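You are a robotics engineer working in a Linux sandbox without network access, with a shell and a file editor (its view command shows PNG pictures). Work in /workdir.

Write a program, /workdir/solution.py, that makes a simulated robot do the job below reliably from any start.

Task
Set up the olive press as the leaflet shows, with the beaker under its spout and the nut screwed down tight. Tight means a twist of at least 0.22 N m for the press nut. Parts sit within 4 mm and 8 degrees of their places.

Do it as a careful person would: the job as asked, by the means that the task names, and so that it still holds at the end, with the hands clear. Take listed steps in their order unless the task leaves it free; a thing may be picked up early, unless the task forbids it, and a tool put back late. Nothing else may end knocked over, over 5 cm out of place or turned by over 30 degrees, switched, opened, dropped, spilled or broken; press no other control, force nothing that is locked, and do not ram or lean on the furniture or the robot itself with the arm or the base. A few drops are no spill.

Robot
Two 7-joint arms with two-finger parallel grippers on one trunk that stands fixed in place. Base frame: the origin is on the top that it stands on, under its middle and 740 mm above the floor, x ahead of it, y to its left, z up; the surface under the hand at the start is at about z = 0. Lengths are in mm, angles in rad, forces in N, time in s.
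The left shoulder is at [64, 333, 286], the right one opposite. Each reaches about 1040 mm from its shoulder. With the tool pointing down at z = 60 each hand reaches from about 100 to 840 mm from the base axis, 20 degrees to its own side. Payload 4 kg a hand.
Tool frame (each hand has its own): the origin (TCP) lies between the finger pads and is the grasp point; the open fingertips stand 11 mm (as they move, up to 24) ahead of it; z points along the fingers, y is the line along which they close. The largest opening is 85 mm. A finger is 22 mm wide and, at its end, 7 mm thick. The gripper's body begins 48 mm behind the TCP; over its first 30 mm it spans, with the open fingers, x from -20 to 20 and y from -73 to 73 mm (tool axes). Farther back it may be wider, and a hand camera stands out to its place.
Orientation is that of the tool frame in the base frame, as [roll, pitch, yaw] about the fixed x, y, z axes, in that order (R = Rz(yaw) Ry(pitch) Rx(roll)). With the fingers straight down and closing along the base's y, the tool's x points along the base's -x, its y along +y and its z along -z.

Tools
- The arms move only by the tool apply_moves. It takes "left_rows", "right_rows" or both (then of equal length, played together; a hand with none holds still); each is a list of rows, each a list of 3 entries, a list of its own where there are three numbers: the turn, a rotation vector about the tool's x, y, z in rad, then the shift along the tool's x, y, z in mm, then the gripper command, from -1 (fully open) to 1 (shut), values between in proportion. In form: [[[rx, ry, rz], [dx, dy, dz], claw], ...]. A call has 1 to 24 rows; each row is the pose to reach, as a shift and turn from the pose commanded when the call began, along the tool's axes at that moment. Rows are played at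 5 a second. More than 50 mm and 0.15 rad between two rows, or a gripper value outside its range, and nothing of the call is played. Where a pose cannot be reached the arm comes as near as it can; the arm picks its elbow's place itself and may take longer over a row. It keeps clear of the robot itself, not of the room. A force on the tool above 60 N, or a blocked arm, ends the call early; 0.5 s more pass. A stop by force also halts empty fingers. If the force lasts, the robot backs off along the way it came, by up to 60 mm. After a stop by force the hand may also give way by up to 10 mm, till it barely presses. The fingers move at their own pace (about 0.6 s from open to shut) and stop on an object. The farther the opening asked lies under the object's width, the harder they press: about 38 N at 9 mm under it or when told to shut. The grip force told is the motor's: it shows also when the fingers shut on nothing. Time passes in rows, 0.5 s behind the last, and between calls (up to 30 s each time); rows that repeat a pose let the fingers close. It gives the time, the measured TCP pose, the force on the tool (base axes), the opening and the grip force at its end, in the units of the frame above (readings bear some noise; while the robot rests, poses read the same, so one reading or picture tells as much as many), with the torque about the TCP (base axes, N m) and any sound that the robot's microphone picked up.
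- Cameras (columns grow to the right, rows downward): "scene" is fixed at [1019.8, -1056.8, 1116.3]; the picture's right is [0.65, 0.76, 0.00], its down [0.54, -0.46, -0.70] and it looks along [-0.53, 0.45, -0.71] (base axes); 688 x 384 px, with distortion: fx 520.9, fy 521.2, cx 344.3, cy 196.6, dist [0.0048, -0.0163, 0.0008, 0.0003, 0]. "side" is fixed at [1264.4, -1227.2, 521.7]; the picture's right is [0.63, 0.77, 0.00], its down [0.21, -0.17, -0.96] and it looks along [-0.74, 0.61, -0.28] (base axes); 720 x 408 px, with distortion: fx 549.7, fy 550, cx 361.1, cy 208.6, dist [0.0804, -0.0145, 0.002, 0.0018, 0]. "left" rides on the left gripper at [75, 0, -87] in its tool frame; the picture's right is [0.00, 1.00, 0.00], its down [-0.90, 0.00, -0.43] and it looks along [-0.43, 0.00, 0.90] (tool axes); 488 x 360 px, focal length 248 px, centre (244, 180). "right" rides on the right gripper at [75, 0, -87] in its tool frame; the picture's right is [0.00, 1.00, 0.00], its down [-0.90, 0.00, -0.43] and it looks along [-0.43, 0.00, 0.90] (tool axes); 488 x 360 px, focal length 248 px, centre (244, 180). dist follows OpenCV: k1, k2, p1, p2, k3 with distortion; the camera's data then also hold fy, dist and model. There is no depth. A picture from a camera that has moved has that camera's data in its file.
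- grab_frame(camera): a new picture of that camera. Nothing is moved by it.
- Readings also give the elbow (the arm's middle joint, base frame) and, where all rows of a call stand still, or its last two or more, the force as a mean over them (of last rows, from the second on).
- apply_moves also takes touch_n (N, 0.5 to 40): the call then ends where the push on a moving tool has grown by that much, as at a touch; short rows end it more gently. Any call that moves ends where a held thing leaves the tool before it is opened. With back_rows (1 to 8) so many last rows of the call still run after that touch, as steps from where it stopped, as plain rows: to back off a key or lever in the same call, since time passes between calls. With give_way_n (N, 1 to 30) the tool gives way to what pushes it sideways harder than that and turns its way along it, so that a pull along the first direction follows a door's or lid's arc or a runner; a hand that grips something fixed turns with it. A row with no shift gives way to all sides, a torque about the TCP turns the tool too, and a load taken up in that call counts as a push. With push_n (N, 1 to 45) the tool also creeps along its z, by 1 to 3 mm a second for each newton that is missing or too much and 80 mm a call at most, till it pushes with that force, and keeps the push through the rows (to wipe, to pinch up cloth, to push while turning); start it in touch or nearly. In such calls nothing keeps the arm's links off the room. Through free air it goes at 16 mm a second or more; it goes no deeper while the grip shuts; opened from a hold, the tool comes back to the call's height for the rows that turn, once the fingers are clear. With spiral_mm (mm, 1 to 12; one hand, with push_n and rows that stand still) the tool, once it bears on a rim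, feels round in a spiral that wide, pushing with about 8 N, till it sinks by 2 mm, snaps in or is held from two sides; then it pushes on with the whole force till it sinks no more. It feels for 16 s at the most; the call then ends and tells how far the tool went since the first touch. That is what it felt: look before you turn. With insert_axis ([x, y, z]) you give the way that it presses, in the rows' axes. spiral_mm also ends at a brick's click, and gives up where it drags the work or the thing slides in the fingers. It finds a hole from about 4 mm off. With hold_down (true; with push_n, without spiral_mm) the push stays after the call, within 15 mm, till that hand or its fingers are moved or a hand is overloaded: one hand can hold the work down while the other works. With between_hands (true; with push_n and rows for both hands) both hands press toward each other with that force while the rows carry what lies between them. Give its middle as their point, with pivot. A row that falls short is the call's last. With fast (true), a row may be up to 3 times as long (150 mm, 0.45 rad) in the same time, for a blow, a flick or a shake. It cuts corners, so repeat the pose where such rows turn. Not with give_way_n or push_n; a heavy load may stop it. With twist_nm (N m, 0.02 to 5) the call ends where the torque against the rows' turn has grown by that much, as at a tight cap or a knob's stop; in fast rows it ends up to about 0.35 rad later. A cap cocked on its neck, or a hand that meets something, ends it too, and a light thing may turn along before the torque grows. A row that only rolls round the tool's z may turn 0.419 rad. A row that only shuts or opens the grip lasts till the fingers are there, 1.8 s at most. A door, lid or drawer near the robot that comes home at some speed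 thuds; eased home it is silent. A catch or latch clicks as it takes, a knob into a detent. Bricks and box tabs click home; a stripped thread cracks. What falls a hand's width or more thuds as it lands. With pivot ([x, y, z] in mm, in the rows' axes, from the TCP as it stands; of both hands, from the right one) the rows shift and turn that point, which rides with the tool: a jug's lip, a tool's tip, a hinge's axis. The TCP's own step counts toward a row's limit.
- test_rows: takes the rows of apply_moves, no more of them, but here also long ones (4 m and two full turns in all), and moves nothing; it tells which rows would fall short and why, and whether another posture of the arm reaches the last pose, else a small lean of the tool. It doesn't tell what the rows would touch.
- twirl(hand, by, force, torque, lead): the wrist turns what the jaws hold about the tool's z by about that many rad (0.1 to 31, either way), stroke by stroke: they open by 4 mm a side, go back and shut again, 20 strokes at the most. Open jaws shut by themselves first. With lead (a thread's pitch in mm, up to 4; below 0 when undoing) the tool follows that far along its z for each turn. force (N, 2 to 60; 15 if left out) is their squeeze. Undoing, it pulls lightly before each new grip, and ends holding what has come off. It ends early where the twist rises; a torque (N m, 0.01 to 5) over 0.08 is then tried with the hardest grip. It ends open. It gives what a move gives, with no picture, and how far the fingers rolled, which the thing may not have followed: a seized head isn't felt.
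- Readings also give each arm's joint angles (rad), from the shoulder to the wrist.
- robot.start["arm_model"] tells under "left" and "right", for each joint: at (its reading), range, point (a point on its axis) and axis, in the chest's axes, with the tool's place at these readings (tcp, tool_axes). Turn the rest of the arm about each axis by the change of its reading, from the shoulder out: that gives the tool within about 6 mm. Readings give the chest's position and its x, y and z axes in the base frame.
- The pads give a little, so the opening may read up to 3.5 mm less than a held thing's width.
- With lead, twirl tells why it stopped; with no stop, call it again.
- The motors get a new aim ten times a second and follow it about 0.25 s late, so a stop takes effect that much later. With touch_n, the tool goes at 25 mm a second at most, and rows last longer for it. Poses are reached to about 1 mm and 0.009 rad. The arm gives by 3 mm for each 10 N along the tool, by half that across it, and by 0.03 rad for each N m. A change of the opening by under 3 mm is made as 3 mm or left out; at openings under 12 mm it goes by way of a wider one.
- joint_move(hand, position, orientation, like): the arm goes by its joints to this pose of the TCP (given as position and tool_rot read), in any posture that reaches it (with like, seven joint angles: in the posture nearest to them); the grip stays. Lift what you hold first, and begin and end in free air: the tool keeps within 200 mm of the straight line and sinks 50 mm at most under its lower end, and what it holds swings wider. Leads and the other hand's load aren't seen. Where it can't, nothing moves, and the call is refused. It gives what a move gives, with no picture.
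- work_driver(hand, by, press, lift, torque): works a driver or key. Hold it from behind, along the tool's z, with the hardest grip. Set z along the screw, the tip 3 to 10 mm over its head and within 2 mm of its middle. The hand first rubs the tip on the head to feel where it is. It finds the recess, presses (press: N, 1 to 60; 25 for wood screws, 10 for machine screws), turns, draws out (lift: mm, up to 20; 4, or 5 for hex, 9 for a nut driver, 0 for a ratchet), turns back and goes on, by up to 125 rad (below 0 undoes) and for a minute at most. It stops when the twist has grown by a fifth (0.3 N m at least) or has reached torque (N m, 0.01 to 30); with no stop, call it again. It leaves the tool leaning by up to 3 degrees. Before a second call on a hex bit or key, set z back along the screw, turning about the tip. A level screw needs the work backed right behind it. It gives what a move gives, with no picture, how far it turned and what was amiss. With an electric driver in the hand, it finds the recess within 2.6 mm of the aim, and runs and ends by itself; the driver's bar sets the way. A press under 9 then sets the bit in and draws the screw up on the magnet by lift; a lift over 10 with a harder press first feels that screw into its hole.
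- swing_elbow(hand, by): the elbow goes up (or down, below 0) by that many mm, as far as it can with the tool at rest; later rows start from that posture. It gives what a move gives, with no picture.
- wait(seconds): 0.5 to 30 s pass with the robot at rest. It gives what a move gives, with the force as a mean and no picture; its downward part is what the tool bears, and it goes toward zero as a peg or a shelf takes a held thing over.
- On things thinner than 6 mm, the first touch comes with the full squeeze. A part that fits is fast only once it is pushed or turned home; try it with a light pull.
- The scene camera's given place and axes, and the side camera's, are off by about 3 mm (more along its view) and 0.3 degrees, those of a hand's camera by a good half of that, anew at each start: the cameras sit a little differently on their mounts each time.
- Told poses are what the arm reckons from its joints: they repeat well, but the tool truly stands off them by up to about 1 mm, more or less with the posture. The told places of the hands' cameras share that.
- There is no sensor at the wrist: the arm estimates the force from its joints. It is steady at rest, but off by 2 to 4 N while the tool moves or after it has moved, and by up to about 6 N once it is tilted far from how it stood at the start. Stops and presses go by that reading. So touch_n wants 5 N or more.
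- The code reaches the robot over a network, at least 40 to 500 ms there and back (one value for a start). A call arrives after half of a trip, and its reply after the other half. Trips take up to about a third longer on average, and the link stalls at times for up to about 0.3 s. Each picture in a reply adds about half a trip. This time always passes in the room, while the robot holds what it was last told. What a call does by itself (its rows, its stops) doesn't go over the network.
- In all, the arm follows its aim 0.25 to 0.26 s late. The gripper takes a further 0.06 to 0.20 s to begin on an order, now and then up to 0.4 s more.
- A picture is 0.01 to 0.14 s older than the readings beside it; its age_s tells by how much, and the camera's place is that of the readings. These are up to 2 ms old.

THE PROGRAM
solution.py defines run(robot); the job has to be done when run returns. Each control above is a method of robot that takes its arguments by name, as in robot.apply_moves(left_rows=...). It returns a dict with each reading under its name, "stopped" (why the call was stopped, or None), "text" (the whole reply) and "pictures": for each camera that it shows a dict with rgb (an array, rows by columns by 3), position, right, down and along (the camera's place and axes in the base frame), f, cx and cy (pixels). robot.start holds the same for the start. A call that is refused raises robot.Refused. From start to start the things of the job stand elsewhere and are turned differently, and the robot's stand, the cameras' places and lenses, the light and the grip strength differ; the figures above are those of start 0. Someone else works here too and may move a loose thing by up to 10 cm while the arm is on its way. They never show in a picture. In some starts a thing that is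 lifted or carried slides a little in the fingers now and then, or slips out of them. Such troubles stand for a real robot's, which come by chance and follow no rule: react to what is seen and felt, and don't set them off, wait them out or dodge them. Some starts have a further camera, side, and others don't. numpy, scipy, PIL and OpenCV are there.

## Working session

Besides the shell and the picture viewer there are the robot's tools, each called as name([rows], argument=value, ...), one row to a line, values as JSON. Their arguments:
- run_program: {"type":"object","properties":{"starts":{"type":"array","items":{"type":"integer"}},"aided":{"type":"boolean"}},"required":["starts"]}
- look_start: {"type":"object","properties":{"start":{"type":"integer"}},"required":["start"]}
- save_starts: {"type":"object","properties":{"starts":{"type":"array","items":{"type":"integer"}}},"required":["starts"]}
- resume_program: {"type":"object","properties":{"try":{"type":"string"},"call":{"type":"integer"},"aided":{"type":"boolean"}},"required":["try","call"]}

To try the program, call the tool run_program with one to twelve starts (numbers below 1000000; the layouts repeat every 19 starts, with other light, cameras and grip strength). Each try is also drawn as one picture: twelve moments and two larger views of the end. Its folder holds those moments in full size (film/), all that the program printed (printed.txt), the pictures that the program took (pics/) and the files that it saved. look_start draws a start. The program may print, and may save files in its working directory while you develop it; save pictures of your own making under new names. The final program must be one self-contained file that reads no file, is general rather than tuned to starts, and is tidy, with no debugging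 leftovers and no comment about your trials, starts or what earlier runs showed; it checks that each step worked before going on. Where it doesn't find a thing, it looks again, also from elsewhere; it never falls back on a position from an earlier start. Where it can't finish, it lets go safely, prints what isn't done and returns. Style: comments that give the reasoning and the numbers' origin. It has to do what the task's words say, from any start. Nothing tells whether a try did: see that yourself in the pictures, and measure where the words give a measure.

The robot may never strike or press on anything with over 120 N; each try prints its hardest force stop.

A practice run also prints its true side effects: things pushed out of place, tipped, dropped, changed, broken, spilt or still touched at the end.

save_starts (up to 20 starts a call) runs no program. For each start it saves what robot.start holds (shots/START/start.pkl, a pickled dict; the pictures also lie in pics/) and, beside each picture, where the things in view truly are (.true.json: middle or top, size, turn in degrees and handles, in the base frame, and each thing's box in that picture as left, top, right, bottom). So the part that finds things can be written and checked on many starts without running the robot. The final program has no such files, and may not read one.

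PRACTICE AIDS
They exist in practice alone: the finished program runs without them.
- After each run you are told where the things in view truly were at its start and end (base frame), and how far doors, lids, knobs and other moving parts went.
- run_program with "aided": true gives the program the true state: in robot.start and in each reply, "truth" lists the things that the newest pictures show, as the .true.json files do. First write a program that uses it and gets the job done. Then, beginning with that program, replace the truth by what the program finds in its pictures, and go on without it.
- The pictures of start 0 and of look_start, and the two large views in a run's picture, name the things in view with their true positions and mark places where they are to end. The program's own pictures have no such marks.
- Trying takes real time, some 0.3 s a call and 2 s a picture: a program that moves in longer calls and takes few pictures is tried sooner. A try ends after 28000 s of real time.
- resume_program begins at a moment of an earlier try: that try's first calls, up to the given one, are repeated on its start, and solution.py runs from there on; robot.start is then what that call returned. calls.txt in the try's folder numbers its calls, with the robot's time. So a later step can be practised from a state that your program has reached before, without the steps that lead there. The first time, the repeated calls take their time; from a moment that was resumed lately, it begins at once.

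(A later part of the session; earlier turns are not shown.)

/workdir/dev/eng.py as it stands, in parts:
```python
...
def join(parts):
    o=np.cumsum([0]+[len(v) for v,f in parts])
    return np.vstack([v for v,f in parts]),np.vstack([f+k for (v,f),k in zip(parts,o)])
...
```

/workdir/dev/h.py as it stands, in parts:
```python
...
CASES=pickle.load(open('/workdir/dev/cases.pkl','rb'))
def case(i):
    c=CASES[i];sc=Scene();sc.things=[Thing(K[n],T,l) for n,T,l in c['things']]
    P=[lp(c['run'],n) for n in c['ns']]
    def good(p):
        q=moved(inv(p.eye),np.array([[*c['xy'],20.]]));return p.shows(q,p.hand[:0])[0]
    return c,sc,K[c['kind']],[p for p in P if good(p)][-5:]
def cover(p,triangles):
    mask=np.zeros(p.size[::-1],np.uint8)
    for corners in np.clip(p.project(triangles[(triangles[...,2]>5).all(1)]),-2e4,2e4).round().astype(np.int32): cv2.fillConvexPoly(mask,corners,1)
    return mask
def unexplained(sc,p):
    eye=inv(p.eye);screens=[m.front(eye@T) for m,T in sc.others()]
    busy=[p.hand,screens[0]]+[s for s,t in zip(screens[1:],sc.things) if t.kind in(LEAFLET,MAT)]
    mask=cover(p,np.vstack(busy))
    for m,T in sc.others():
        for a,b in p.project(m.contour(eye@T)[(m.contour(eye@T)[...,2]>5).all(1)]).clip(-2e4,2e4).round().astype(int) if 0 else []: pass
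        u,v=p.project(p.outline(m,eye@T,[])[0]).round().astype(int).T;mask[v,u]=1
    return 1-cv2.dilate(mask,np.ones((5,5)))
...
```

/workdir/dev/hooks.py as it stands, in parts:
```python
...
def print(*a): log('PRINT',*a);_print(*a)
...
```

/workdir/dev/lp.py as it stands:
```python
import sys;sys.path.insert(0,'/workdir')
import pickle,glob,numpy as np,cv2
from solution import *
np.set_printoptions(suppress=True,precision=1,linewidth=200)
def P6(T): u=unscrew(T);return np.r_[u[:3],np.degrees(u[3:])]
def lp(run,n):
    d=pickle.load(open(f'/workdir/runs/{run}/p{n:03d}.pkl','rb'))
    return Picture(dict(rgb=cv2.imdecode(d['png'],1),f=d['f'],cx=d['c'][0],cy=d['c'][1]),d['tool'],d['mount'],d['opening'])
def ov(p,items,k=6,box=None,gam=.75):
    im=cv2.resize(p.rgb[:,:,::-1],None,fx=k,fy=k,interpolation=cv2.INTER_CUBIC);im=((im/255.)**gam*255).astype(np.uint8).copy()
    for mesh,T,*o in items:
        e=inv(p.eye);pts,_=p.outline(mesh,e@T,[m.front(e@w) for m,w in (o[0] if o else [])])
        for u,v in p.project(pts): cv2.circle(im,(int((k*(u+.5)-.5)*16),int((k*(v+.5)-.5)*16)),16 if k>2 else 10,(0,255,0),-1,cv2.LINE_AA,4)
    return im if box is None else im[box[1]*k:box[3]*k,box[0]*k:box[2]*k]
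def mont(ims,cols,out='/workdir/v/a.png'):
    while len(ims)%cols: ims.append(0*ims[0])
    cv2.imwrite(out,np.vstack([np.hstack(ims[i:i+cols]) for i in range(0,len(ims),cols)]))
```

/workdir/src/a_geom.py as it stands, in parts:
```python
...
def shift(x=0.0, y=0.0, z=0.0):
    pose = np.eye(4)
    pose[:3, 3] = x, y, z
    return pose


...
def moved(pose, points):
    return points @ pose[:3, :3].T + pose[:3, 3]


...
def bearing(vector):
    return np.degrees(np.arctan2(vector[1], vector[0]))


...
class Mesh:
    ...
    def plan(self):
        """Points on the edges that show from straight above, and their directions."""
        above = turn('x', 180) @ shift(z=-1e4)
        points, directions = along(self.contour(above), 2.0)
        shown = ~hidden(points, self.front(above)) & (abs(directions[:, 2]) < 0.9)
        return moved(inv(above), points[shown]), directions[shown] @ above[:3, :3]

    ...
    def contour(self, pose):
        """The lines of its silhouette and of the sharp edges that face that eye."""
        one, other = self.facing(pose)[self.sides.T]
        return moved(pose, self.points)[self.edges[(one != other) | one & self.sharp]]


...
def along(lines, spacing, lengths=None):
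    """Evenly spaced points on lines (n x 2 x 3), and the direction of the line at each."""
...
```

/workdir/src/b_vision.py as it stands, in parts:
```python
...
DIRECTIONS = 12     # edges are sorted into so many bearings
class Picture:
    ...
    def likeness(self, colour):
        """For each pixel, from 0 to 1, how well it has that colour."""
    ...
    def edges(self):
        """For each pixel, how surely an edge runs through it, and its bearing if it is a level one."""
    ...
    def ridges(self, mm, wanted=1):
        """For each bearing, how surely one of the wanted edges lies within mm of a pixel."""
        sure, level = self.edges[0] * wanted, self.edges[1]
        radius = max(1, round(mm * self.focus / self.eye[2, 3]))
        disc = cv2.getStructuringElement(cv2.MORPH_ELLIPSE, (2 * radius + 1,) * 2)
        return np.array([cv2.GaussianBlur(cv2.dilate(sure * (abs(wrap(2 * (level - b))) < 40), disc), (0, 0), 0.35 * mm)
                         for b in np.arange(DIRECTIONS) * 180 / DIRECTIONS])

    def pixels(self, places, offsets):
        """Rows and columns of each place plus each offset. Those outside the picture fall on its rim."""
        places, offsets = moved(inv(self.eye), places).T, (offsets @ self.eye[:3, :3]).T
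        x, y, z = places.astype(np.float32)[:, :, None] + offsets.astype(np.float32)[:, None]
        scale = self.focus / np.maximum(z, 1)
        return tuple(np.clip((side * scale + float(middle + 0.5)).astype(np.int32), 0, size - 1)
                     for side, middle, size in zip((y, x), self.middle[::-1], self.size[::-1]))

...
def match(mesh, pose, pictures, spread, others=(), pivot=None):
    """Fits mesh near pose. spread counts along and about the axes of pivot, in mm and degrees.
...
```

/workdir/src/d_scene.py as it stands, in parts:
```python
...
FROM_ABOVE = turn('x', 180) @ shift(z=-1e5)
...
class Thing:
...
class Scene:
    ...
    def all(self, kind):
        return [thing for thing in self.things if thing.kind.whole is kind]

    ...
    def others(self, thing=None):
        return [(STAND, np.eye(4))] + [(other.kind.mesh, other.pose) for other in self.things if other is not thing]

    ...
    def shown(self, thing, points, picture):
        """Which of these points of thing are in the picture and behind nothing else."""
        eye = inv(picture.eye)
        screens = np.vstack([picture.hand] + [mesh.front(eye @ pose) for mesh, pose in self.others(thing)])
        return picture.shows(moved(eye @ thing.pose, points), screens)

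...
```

View /workdir/v/a.png

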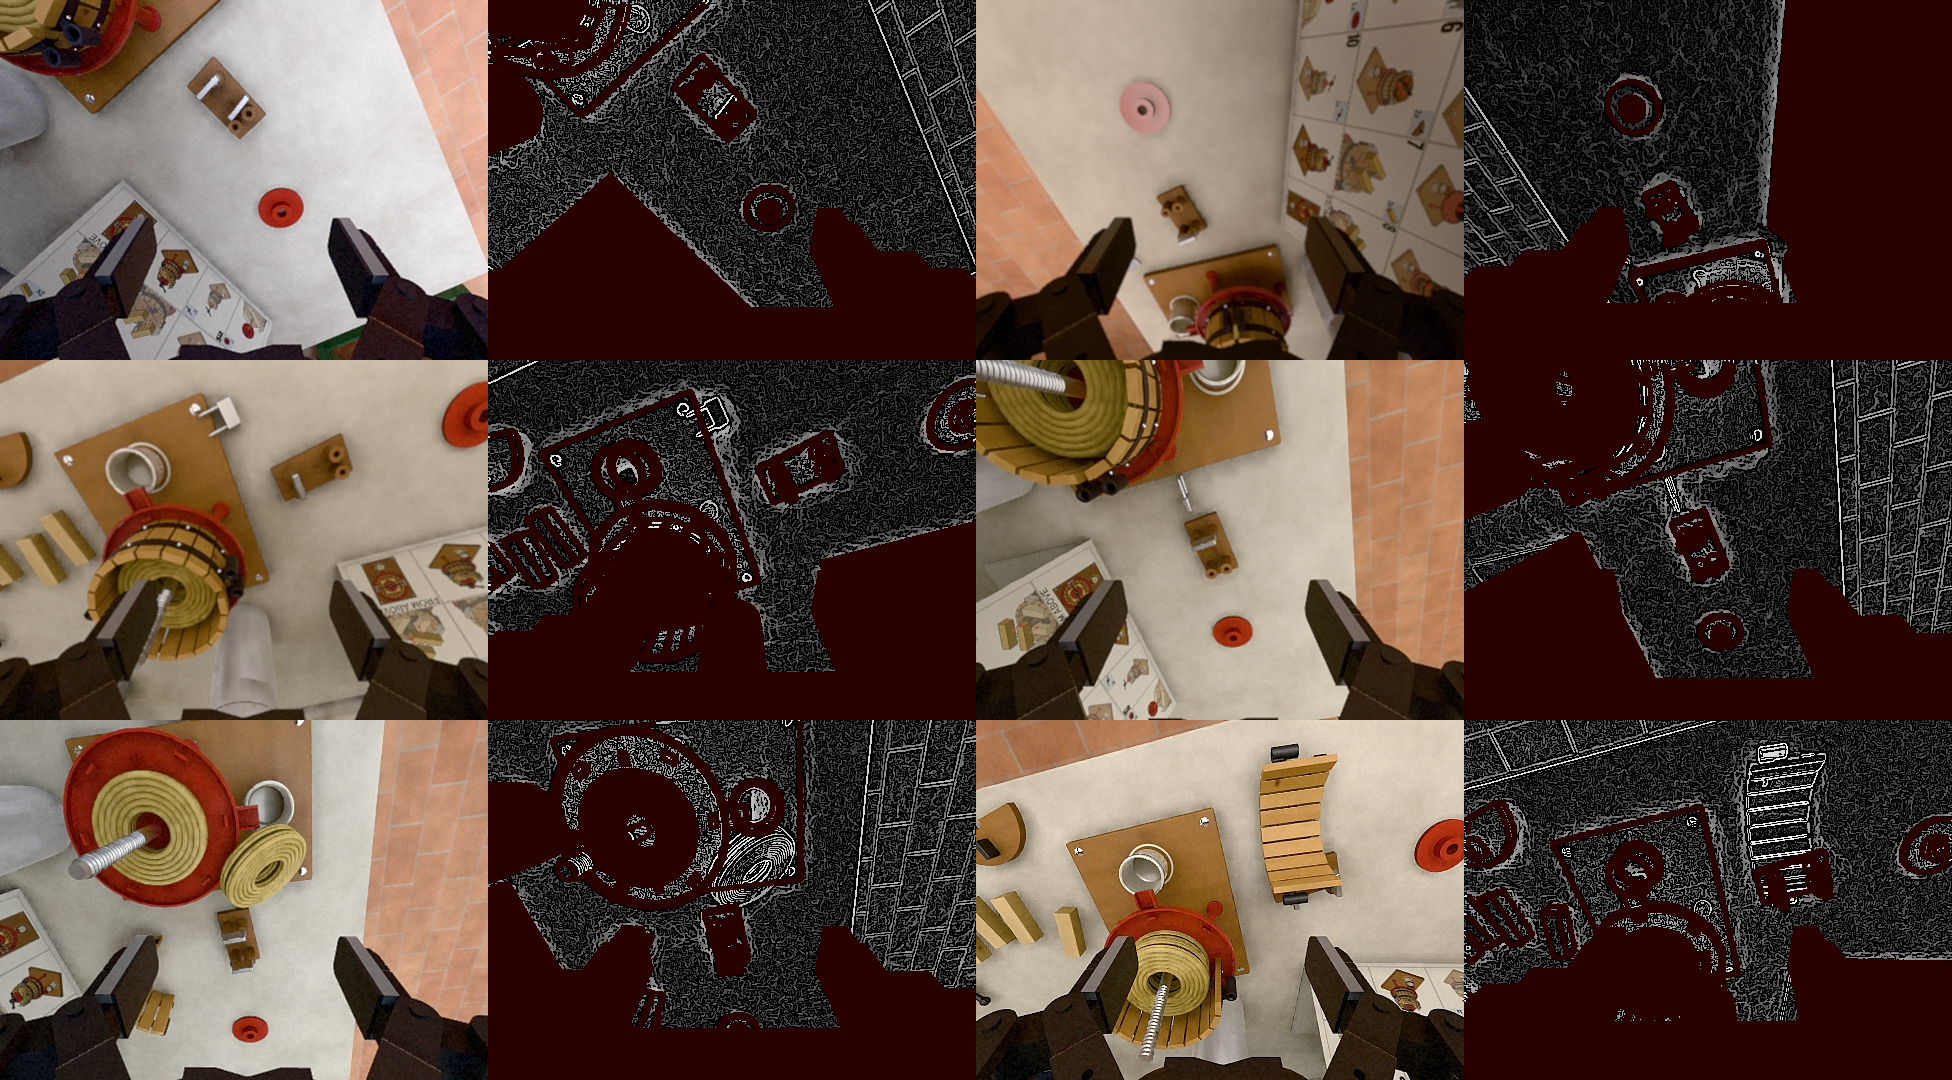

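```bash
cd /workdir && export OMP_NUM_THREADS=1 PYTHONPATH=$PYTHONPATH:dev && cat > dev/h2.py <<'E'
from h import *
ZERO=np.zeros((1,3))
def strange(sc,p): return unexplained(sc,p)*(p.edges[0]>0.45)
def blobs(sc,kind,P,W,x,y,n=5):
    r=norm(np.ptp(kind.mesh.points,axis=0))/2
    grid=np.mgrid[x-240:x+240:6,y-240:y+240:6,6:190:6].reshape(3,-1).T
    cloud=sc.cloud()[::8];from scipy.spatial import cKDTree
    grid=grid[(grid[:,0]<500)&(grid[:,0]>-40)]
    grid=grid[(grid[:,2]<0.75*r)|(cKDTree(cloud).query(grid,distance_upper_bound=.5*r)[0]<1e3)]
    tot=0;cnt=0
    for p,w in zip(P,W):
        s=r*p.focus/p.eye[2,3]/3
        e=w*p.edges[0]
        if kind.colour!='grey': e=e*cv2.dilate(p.likeness(kind.colour).astype(np.float32),np.ones((5,5)))
        d=np.pad(cv2.GaussianBlur(e.astype(np.float32),(0,0),s)[1:-1,1:-1],1)
        v=np.pad(1-cover(p,p.hand)[1:-1,1:-1],1)
        px=p.pixels(grid,ZERO);tot=tot+np.sqrt(d[px][:,0])*v[px][:,0];cnt=cnt+v[px][:,0]
    score=tot/(cnt+.5);out=[]
    for _ in range(n):
        i=np.argmax(score);out.append((grid[i],score[i]));score[norm(grid[:,:2]-grid[i,:2],axis=1)<r]=0
    return out
if __name__=='__main__':
    for i in map(int,sys.argv[1:]) if sys.argv[1:] else range(len(CASES)):
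        c,sc,k,P=case(i);t0=time.time();W=[strange(sc,p) for p in P]
        b=blobs(sc,k,P,W,*c['xy'])
        print(i,k.name,len(P),c['centre'],c['tilt'],' '.join('%d(%.2f)'%(norm(g-c['centre']),s) for g,s in b),(b[0][0]-c['centre']).round(),'%.0fs'%(time.time()-t0))
E
python3 dev/h2.py
```

```text
0 beaker 3 [ 325. -593.   23.] 0 17(0.44) 210(0.33) 53(0.32) 110(0.31) 256(0.31) [ -3.  -0. -17.] 0s
1 basket half 5 [ 383. -502.   37.] 90 44(0.33) 70(0.26) 148(0.20) 93(0.15) 231(0.15) [ 42.  -5. -13.] 1s
2 half plate 2 [ 214. -300.  137.] 0 95(0.17) 52(0.16) 161(0.16) 176(0.16) 45(0.14) [ 90.  25. -17.] 0s
3 block 5 [ 295. -112.   12.] 0 20(0.31) 30(0.30) 216(0.29) 168(0.18) 244(0.18) [20. -3. -6.] 1s
4 thrust disc 5 [ 354. -453.   15.] 10 11(0.37) 103(0.25) 220(0.23) 169(0.23) 269(0.23) [-2.  6. -9.] 1s
5 nut 5 [425. -54.  17.] 90 32(0.33) 506(0.30) 445(0.27) 564(0.25) 370(0.24) [ -8. -29. -11.] 1s
6 mat 5 [ 360. -413.   64.] 45 46(0.44) 100(0.29) 98(0.22) 95(0.19) 107(0.18) [  6.  -6. -46.] 1s
7 beaker 5 [ 393. -320.   39.] 0 86(0.54) 106(0.53) 154(0.50) 16(0.47) 158(0.44) [ -5. -87.  -3.] 0s
8 basket half 5 [ 142. -599.   40.] 0 424(0.35) 288(0.29) 502(0.25) 358(0.22) 403(0.20) [-88. 415. -22.] 1s
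9 beaker 5 [ 404. -629.   26.] 86 229(0.42) 35(0.42) 37(0.37) 262(0.36) 285(0.34) [-114.  200.   10.] 0s
10 mat 5 [ 376. -513.   30.] 21 34(0.42) 81(0.26) 69(0.19) 104(0.14) 68(0.14) [-24.   8. -24.] 1s
11 mat 5 [ 361. -510.   28.] 18 24(0.46) 87(0.23) 80(0.22) 95(0.18) 96(0.17) [-11.  -1. -22.] 1s
12 basket half 4 [86. 40. 43.] 90 37(0.28) 326(0.25) 114(0.15) 360(0.13) 405(0.10) [  5.  -2. -37.] 1s
13 beaker 3 [ 381. -425.   31.] 33 29(0.39) 100(0.35) 34(0.32) 130(0.31) 215(0.31) [-15.  -2. -25.] 0s
14 staple 5 [ 314. -508.   35.] 0 128(0.38) 225(0.37) 12(0.35) 130(0.34) 156(0.34) [-28. 125. -11.] 0s
15 beaker 5 [ 337. -629.   26.] 86 33(0.44) 271(0.36) 42(0.36) 290(0.35) 236(0.34) [-26.  -6. -20.] 0s
16 mat 5 [ 416. -596.   24.] 13 25(0.48) 72(0.32) 89(0.23) 75(0.22) 258(0.18) [  7. -17. -18.] 1s
17 basket half 5 [ 378. -427.   45.] 72 40(0.33) 122(0.24) 101(0.24) 121(0.19) 105(0.18) [-12.  -1. -39.] 1s
18 staple 5 [ 445. -448.    4.] 90 11(0.45) 178(0.44) 218(0.41) 199(0.38) 247(0.38) [-10.  -3.   2.] 0s
19 staple 5 [ 397. -414.   14.] 118 22(0.46) 26(0.39) 17(0.38) 129(0.35) 166(0.32) [-19. -10.  -8.] 0s
20 beaker 5 [ 404. -274.   39.] 0 16(0.46) 34(0.36) 143(0.32) 72(0.31) 53(0.29) [ 7. 15. -3.] 0s
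21 staple 5 [ 309. -427.    4.] 90 63(0.43) 109(0.40) 85(0.39) 24(0.39) 8(0.39) [-24.  55.  20.] 0s
22 beaker 3 [ 232. -672.   23.] 0 7(0.47) 49(0.37) 140(0.35) 138(0.30) 95(0.29) [0. 0. 7.] 0s
23 basket half 5 [ 120. -111.   40.] 0 22(0.34) 111(0.26) 106(0.23) 133(0.22) 327(0.17) [  5.  -2. -22.] 1s
24 staple 5 [ 292. -432.   17.] 90 2(0.47) 153(0.43) 309(0.36) 30(0.36) 129(0.34) [2. 1. 1.] 0s
25 beaker 3 [ 224. -670.   23.] 0 4(0.49) 121(0.35) 46(0.33) 49(0.31) 148(0.30) [ 3. -2.  1.] 0s
26 mat 4 [ 398. -443.   21.] 10 24(0.48) 69(0.33) 68(0.29) 88(0.24) 85(0.18) [  8. -18. -15.] 1s
27 basket half 5 [148. -66.  40.] 0 31(0.31) 107(0.26) 87(0.24) 220(0.15) 127(0.15) [-23.  -0. -22.] 1s
28 staple 5 [ 338. -482.    4.] 90 188(0.45) 8(0.40) 26(0.39) 282(0.33) 98(0.31) [ 42. 182.  26.] 0s
```

```bash
cd /workdir && export OMP_NUM_THREADS=1 PYTHONPATH=$PYTHONPATH:dev && cat > dev/h3.py <<'E'
from h2 import *
def cube(n): return np.mgrid[-n:n+1,-n:n+1,-n:n+1].reshape(3,-1).T
def swarm(sc,kind,P,W,spot,N=1200):
    mesh=kind.mesh;mid=(mesh.points.min(0)+mesh.points.max(0))/2;r=norm(np.ptp(mesh.points,axis=0))/2
    rng=np.random.default_rng(0)
    def best(R,places,maps):
        pose=np.eye(4);pose[:3,:3]=R;pose=pose@shift(*-mid)
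        lines=moved(inv(FROM_ABOVE),mesh.contour(FROM_ABOVE@pose))
        L=norm((lines[:,1]-lines[:,0])[:,:2],axis=1)
        pts,dirs=along(lines,L.sum()/36,L)
        places=places[places[:,2]+lines[...,2].min()>-mm]
        if not len(places): return 0,R,spot
        for some,keep in ((slice(0,None,4),40),(slice(None),1)):
            s=0
            for p,m in zip(P,maps):
                bins=np.round((bearing(np.cross(spot-p.eye[:3,3],dirs[some]).T)+90)*DIRECTIONS/180).astype(int)%DIRECTIONS
                rows,cols=p.pixels(places,pts[some]);s=s+m[bins,rows,cols].mean(1)
            o=np.argsort(-s)[:keep];places=places[o]
        return s[o[0]]/len(P)*L.sum()**.3,R,places[0]
    mm=r/8
    tries=[(R,spot+[0,0,2*mm]+1.2*mm*cube(4)) for R in Rotation.random(N,rng).as_matrix()]
    for keep,each,deg in ((60,10,9),(25,16,5),(8,20,2.5),(6,1,0)):
        maps=[p.ridges(max(mm,1.5),w) for p,w in zip(P,W)]
        ranked=sorted((best(R,pl,maps) for R,pl in tries),key=lambda e:-e[0]);top=[]
        for s,R,X in ranked:
            if len(top)<keep and all(np.trace(R.T@R2)<2.9 for _,R2,_ in top): top.append((s,R,X))
        mm*=.6
        tries=[(Rotation.from_rotvec(np.radians(deg)*rng.normal(size=3)*(i>0)).as_matrix()@R,X+mm*cube(2)) for s,R,X in top for i in range(each)]
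    out=[]
    for s,R,X in top:
        T=shift(*X);T[:3,:3]=R;out.append((s,T@shift(*-mid)))
    return out
if __name__=='__main__':
    ims=[]
    for i in map(int,sys.argv[1:]):
        c,sc,k,P=case(i);W=[strange(sc,p) for p in P];line=[];t0=time.time();res=[]
        for g,s in blobs(sc,k,P,W,*c['xy'],4 if k.colour=='grey' else 2):
            f=[]
            for s,T in swarm(sc,k,P,W,g)[:4]:
                t=Thing(k,T);Q=[p for p in P if sc.shown(t,k.mesh.plan[0],p).mean()>.5]
                if len(Q)<2: continue
                T,sh=match(k.mesh,T,Q,(1.5,1.5,2,3,3,3),sc.others(),T@shift(*moved(inv(T),t.middle)));f.append((sh,s,T,Q))
            if not f: line.append('-');continue
            sh,s,T,Q=max(f,key=lambda e:e[0]);res.append((sh,T,Q))
            line.append('d%d t%d sh%.2f s%.1f'%(norm(Thing(k,T).middle-c['centre']),np.degrees(np.arccos(T[2,2])),sh,s))
        print(i,k.name,c['tilt'],' | '.join(line),'%.0fs'%(time.time()-t0),flush=True)
E
python3 dev/h3.py 14 18 19 21 24 28 1 4 5 6 9 12 13 17
```

```text
14 staple 0 d123 t99 sh0.68 s1.6 | d213 t95 sh0.57 s1.3 | d14 t80 sh0.62 s2.3 | d129 t62 sh0.69 s1.6 22s
18 staple 90 d1 t90 sh0.85 s3.1 | d194 t100 sh0.60 s2.0 | d209 t82 sh0.67 s2.2 | d211 t65 sh0.67 s2.1 21s
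19 staple 118 d4 t113 sh0.74 s2.8 | d3 t116 sh0.75 s2.6 | d4 t114 sh0.74 s2.7 | d130 t104 sh0.53 s1.3 20s
21 staple 90 d63 t99 sh0.68 s1.8 | d101 t88 sh0.54 s2.5 | d94 t81 sh0.51 s2.4 | d2 t93 sh0.87 s2.9 20s
24 staple 90 d3 t90 sh0.82 s3.8 | d150 t92 sh0.54 s2.2 | d308 t72 sh0.41 s1.4 | d2 t97 sh0.79 s3.9 20s
28 staple 90 d199 t75 sh0.61 s1.9 | d2 t97 sh0.90 s3.2 | d1 t90 sh0.89 s3.5 | d294 t134 sh0.26 s1.1 19s
1 basket half 90 d0 t89 sh0.90 s7.2 | d0 t89 sh0.90 s7.1 14s
4 thrust disc 10 d1 t9 sh0.97 s4.5 | d45 t21 sh0.47 s1.7 13s
5 nut 90 d56 t132 sh0.37 s1.9 | d522 t107 sh0.54 s1.1 12s
6 mat 45 d2 t134 sh0.99 s4.1 | d2 t134 sh0.99 s3.9 13s
9 beaker 86 - | d1 t73 sh0.67 s3.6 | d1 t73 sh0.67 s3.5 | d235 t77 sh0.59 s1.4 20s
12 basket half 90 d18 t97 sh0.69 s2.3 | d330 t67 sh0.56 s3.2 9s
13 beaker 33 d0 t32 sh0.87 s4.1 | - | d0 t32 sh0.87 s4.1 | - 14s
17 basket half 72 d1 t72 sh0.85 s7.3 | d26 t78 sh0.63 s6.0 15s
```

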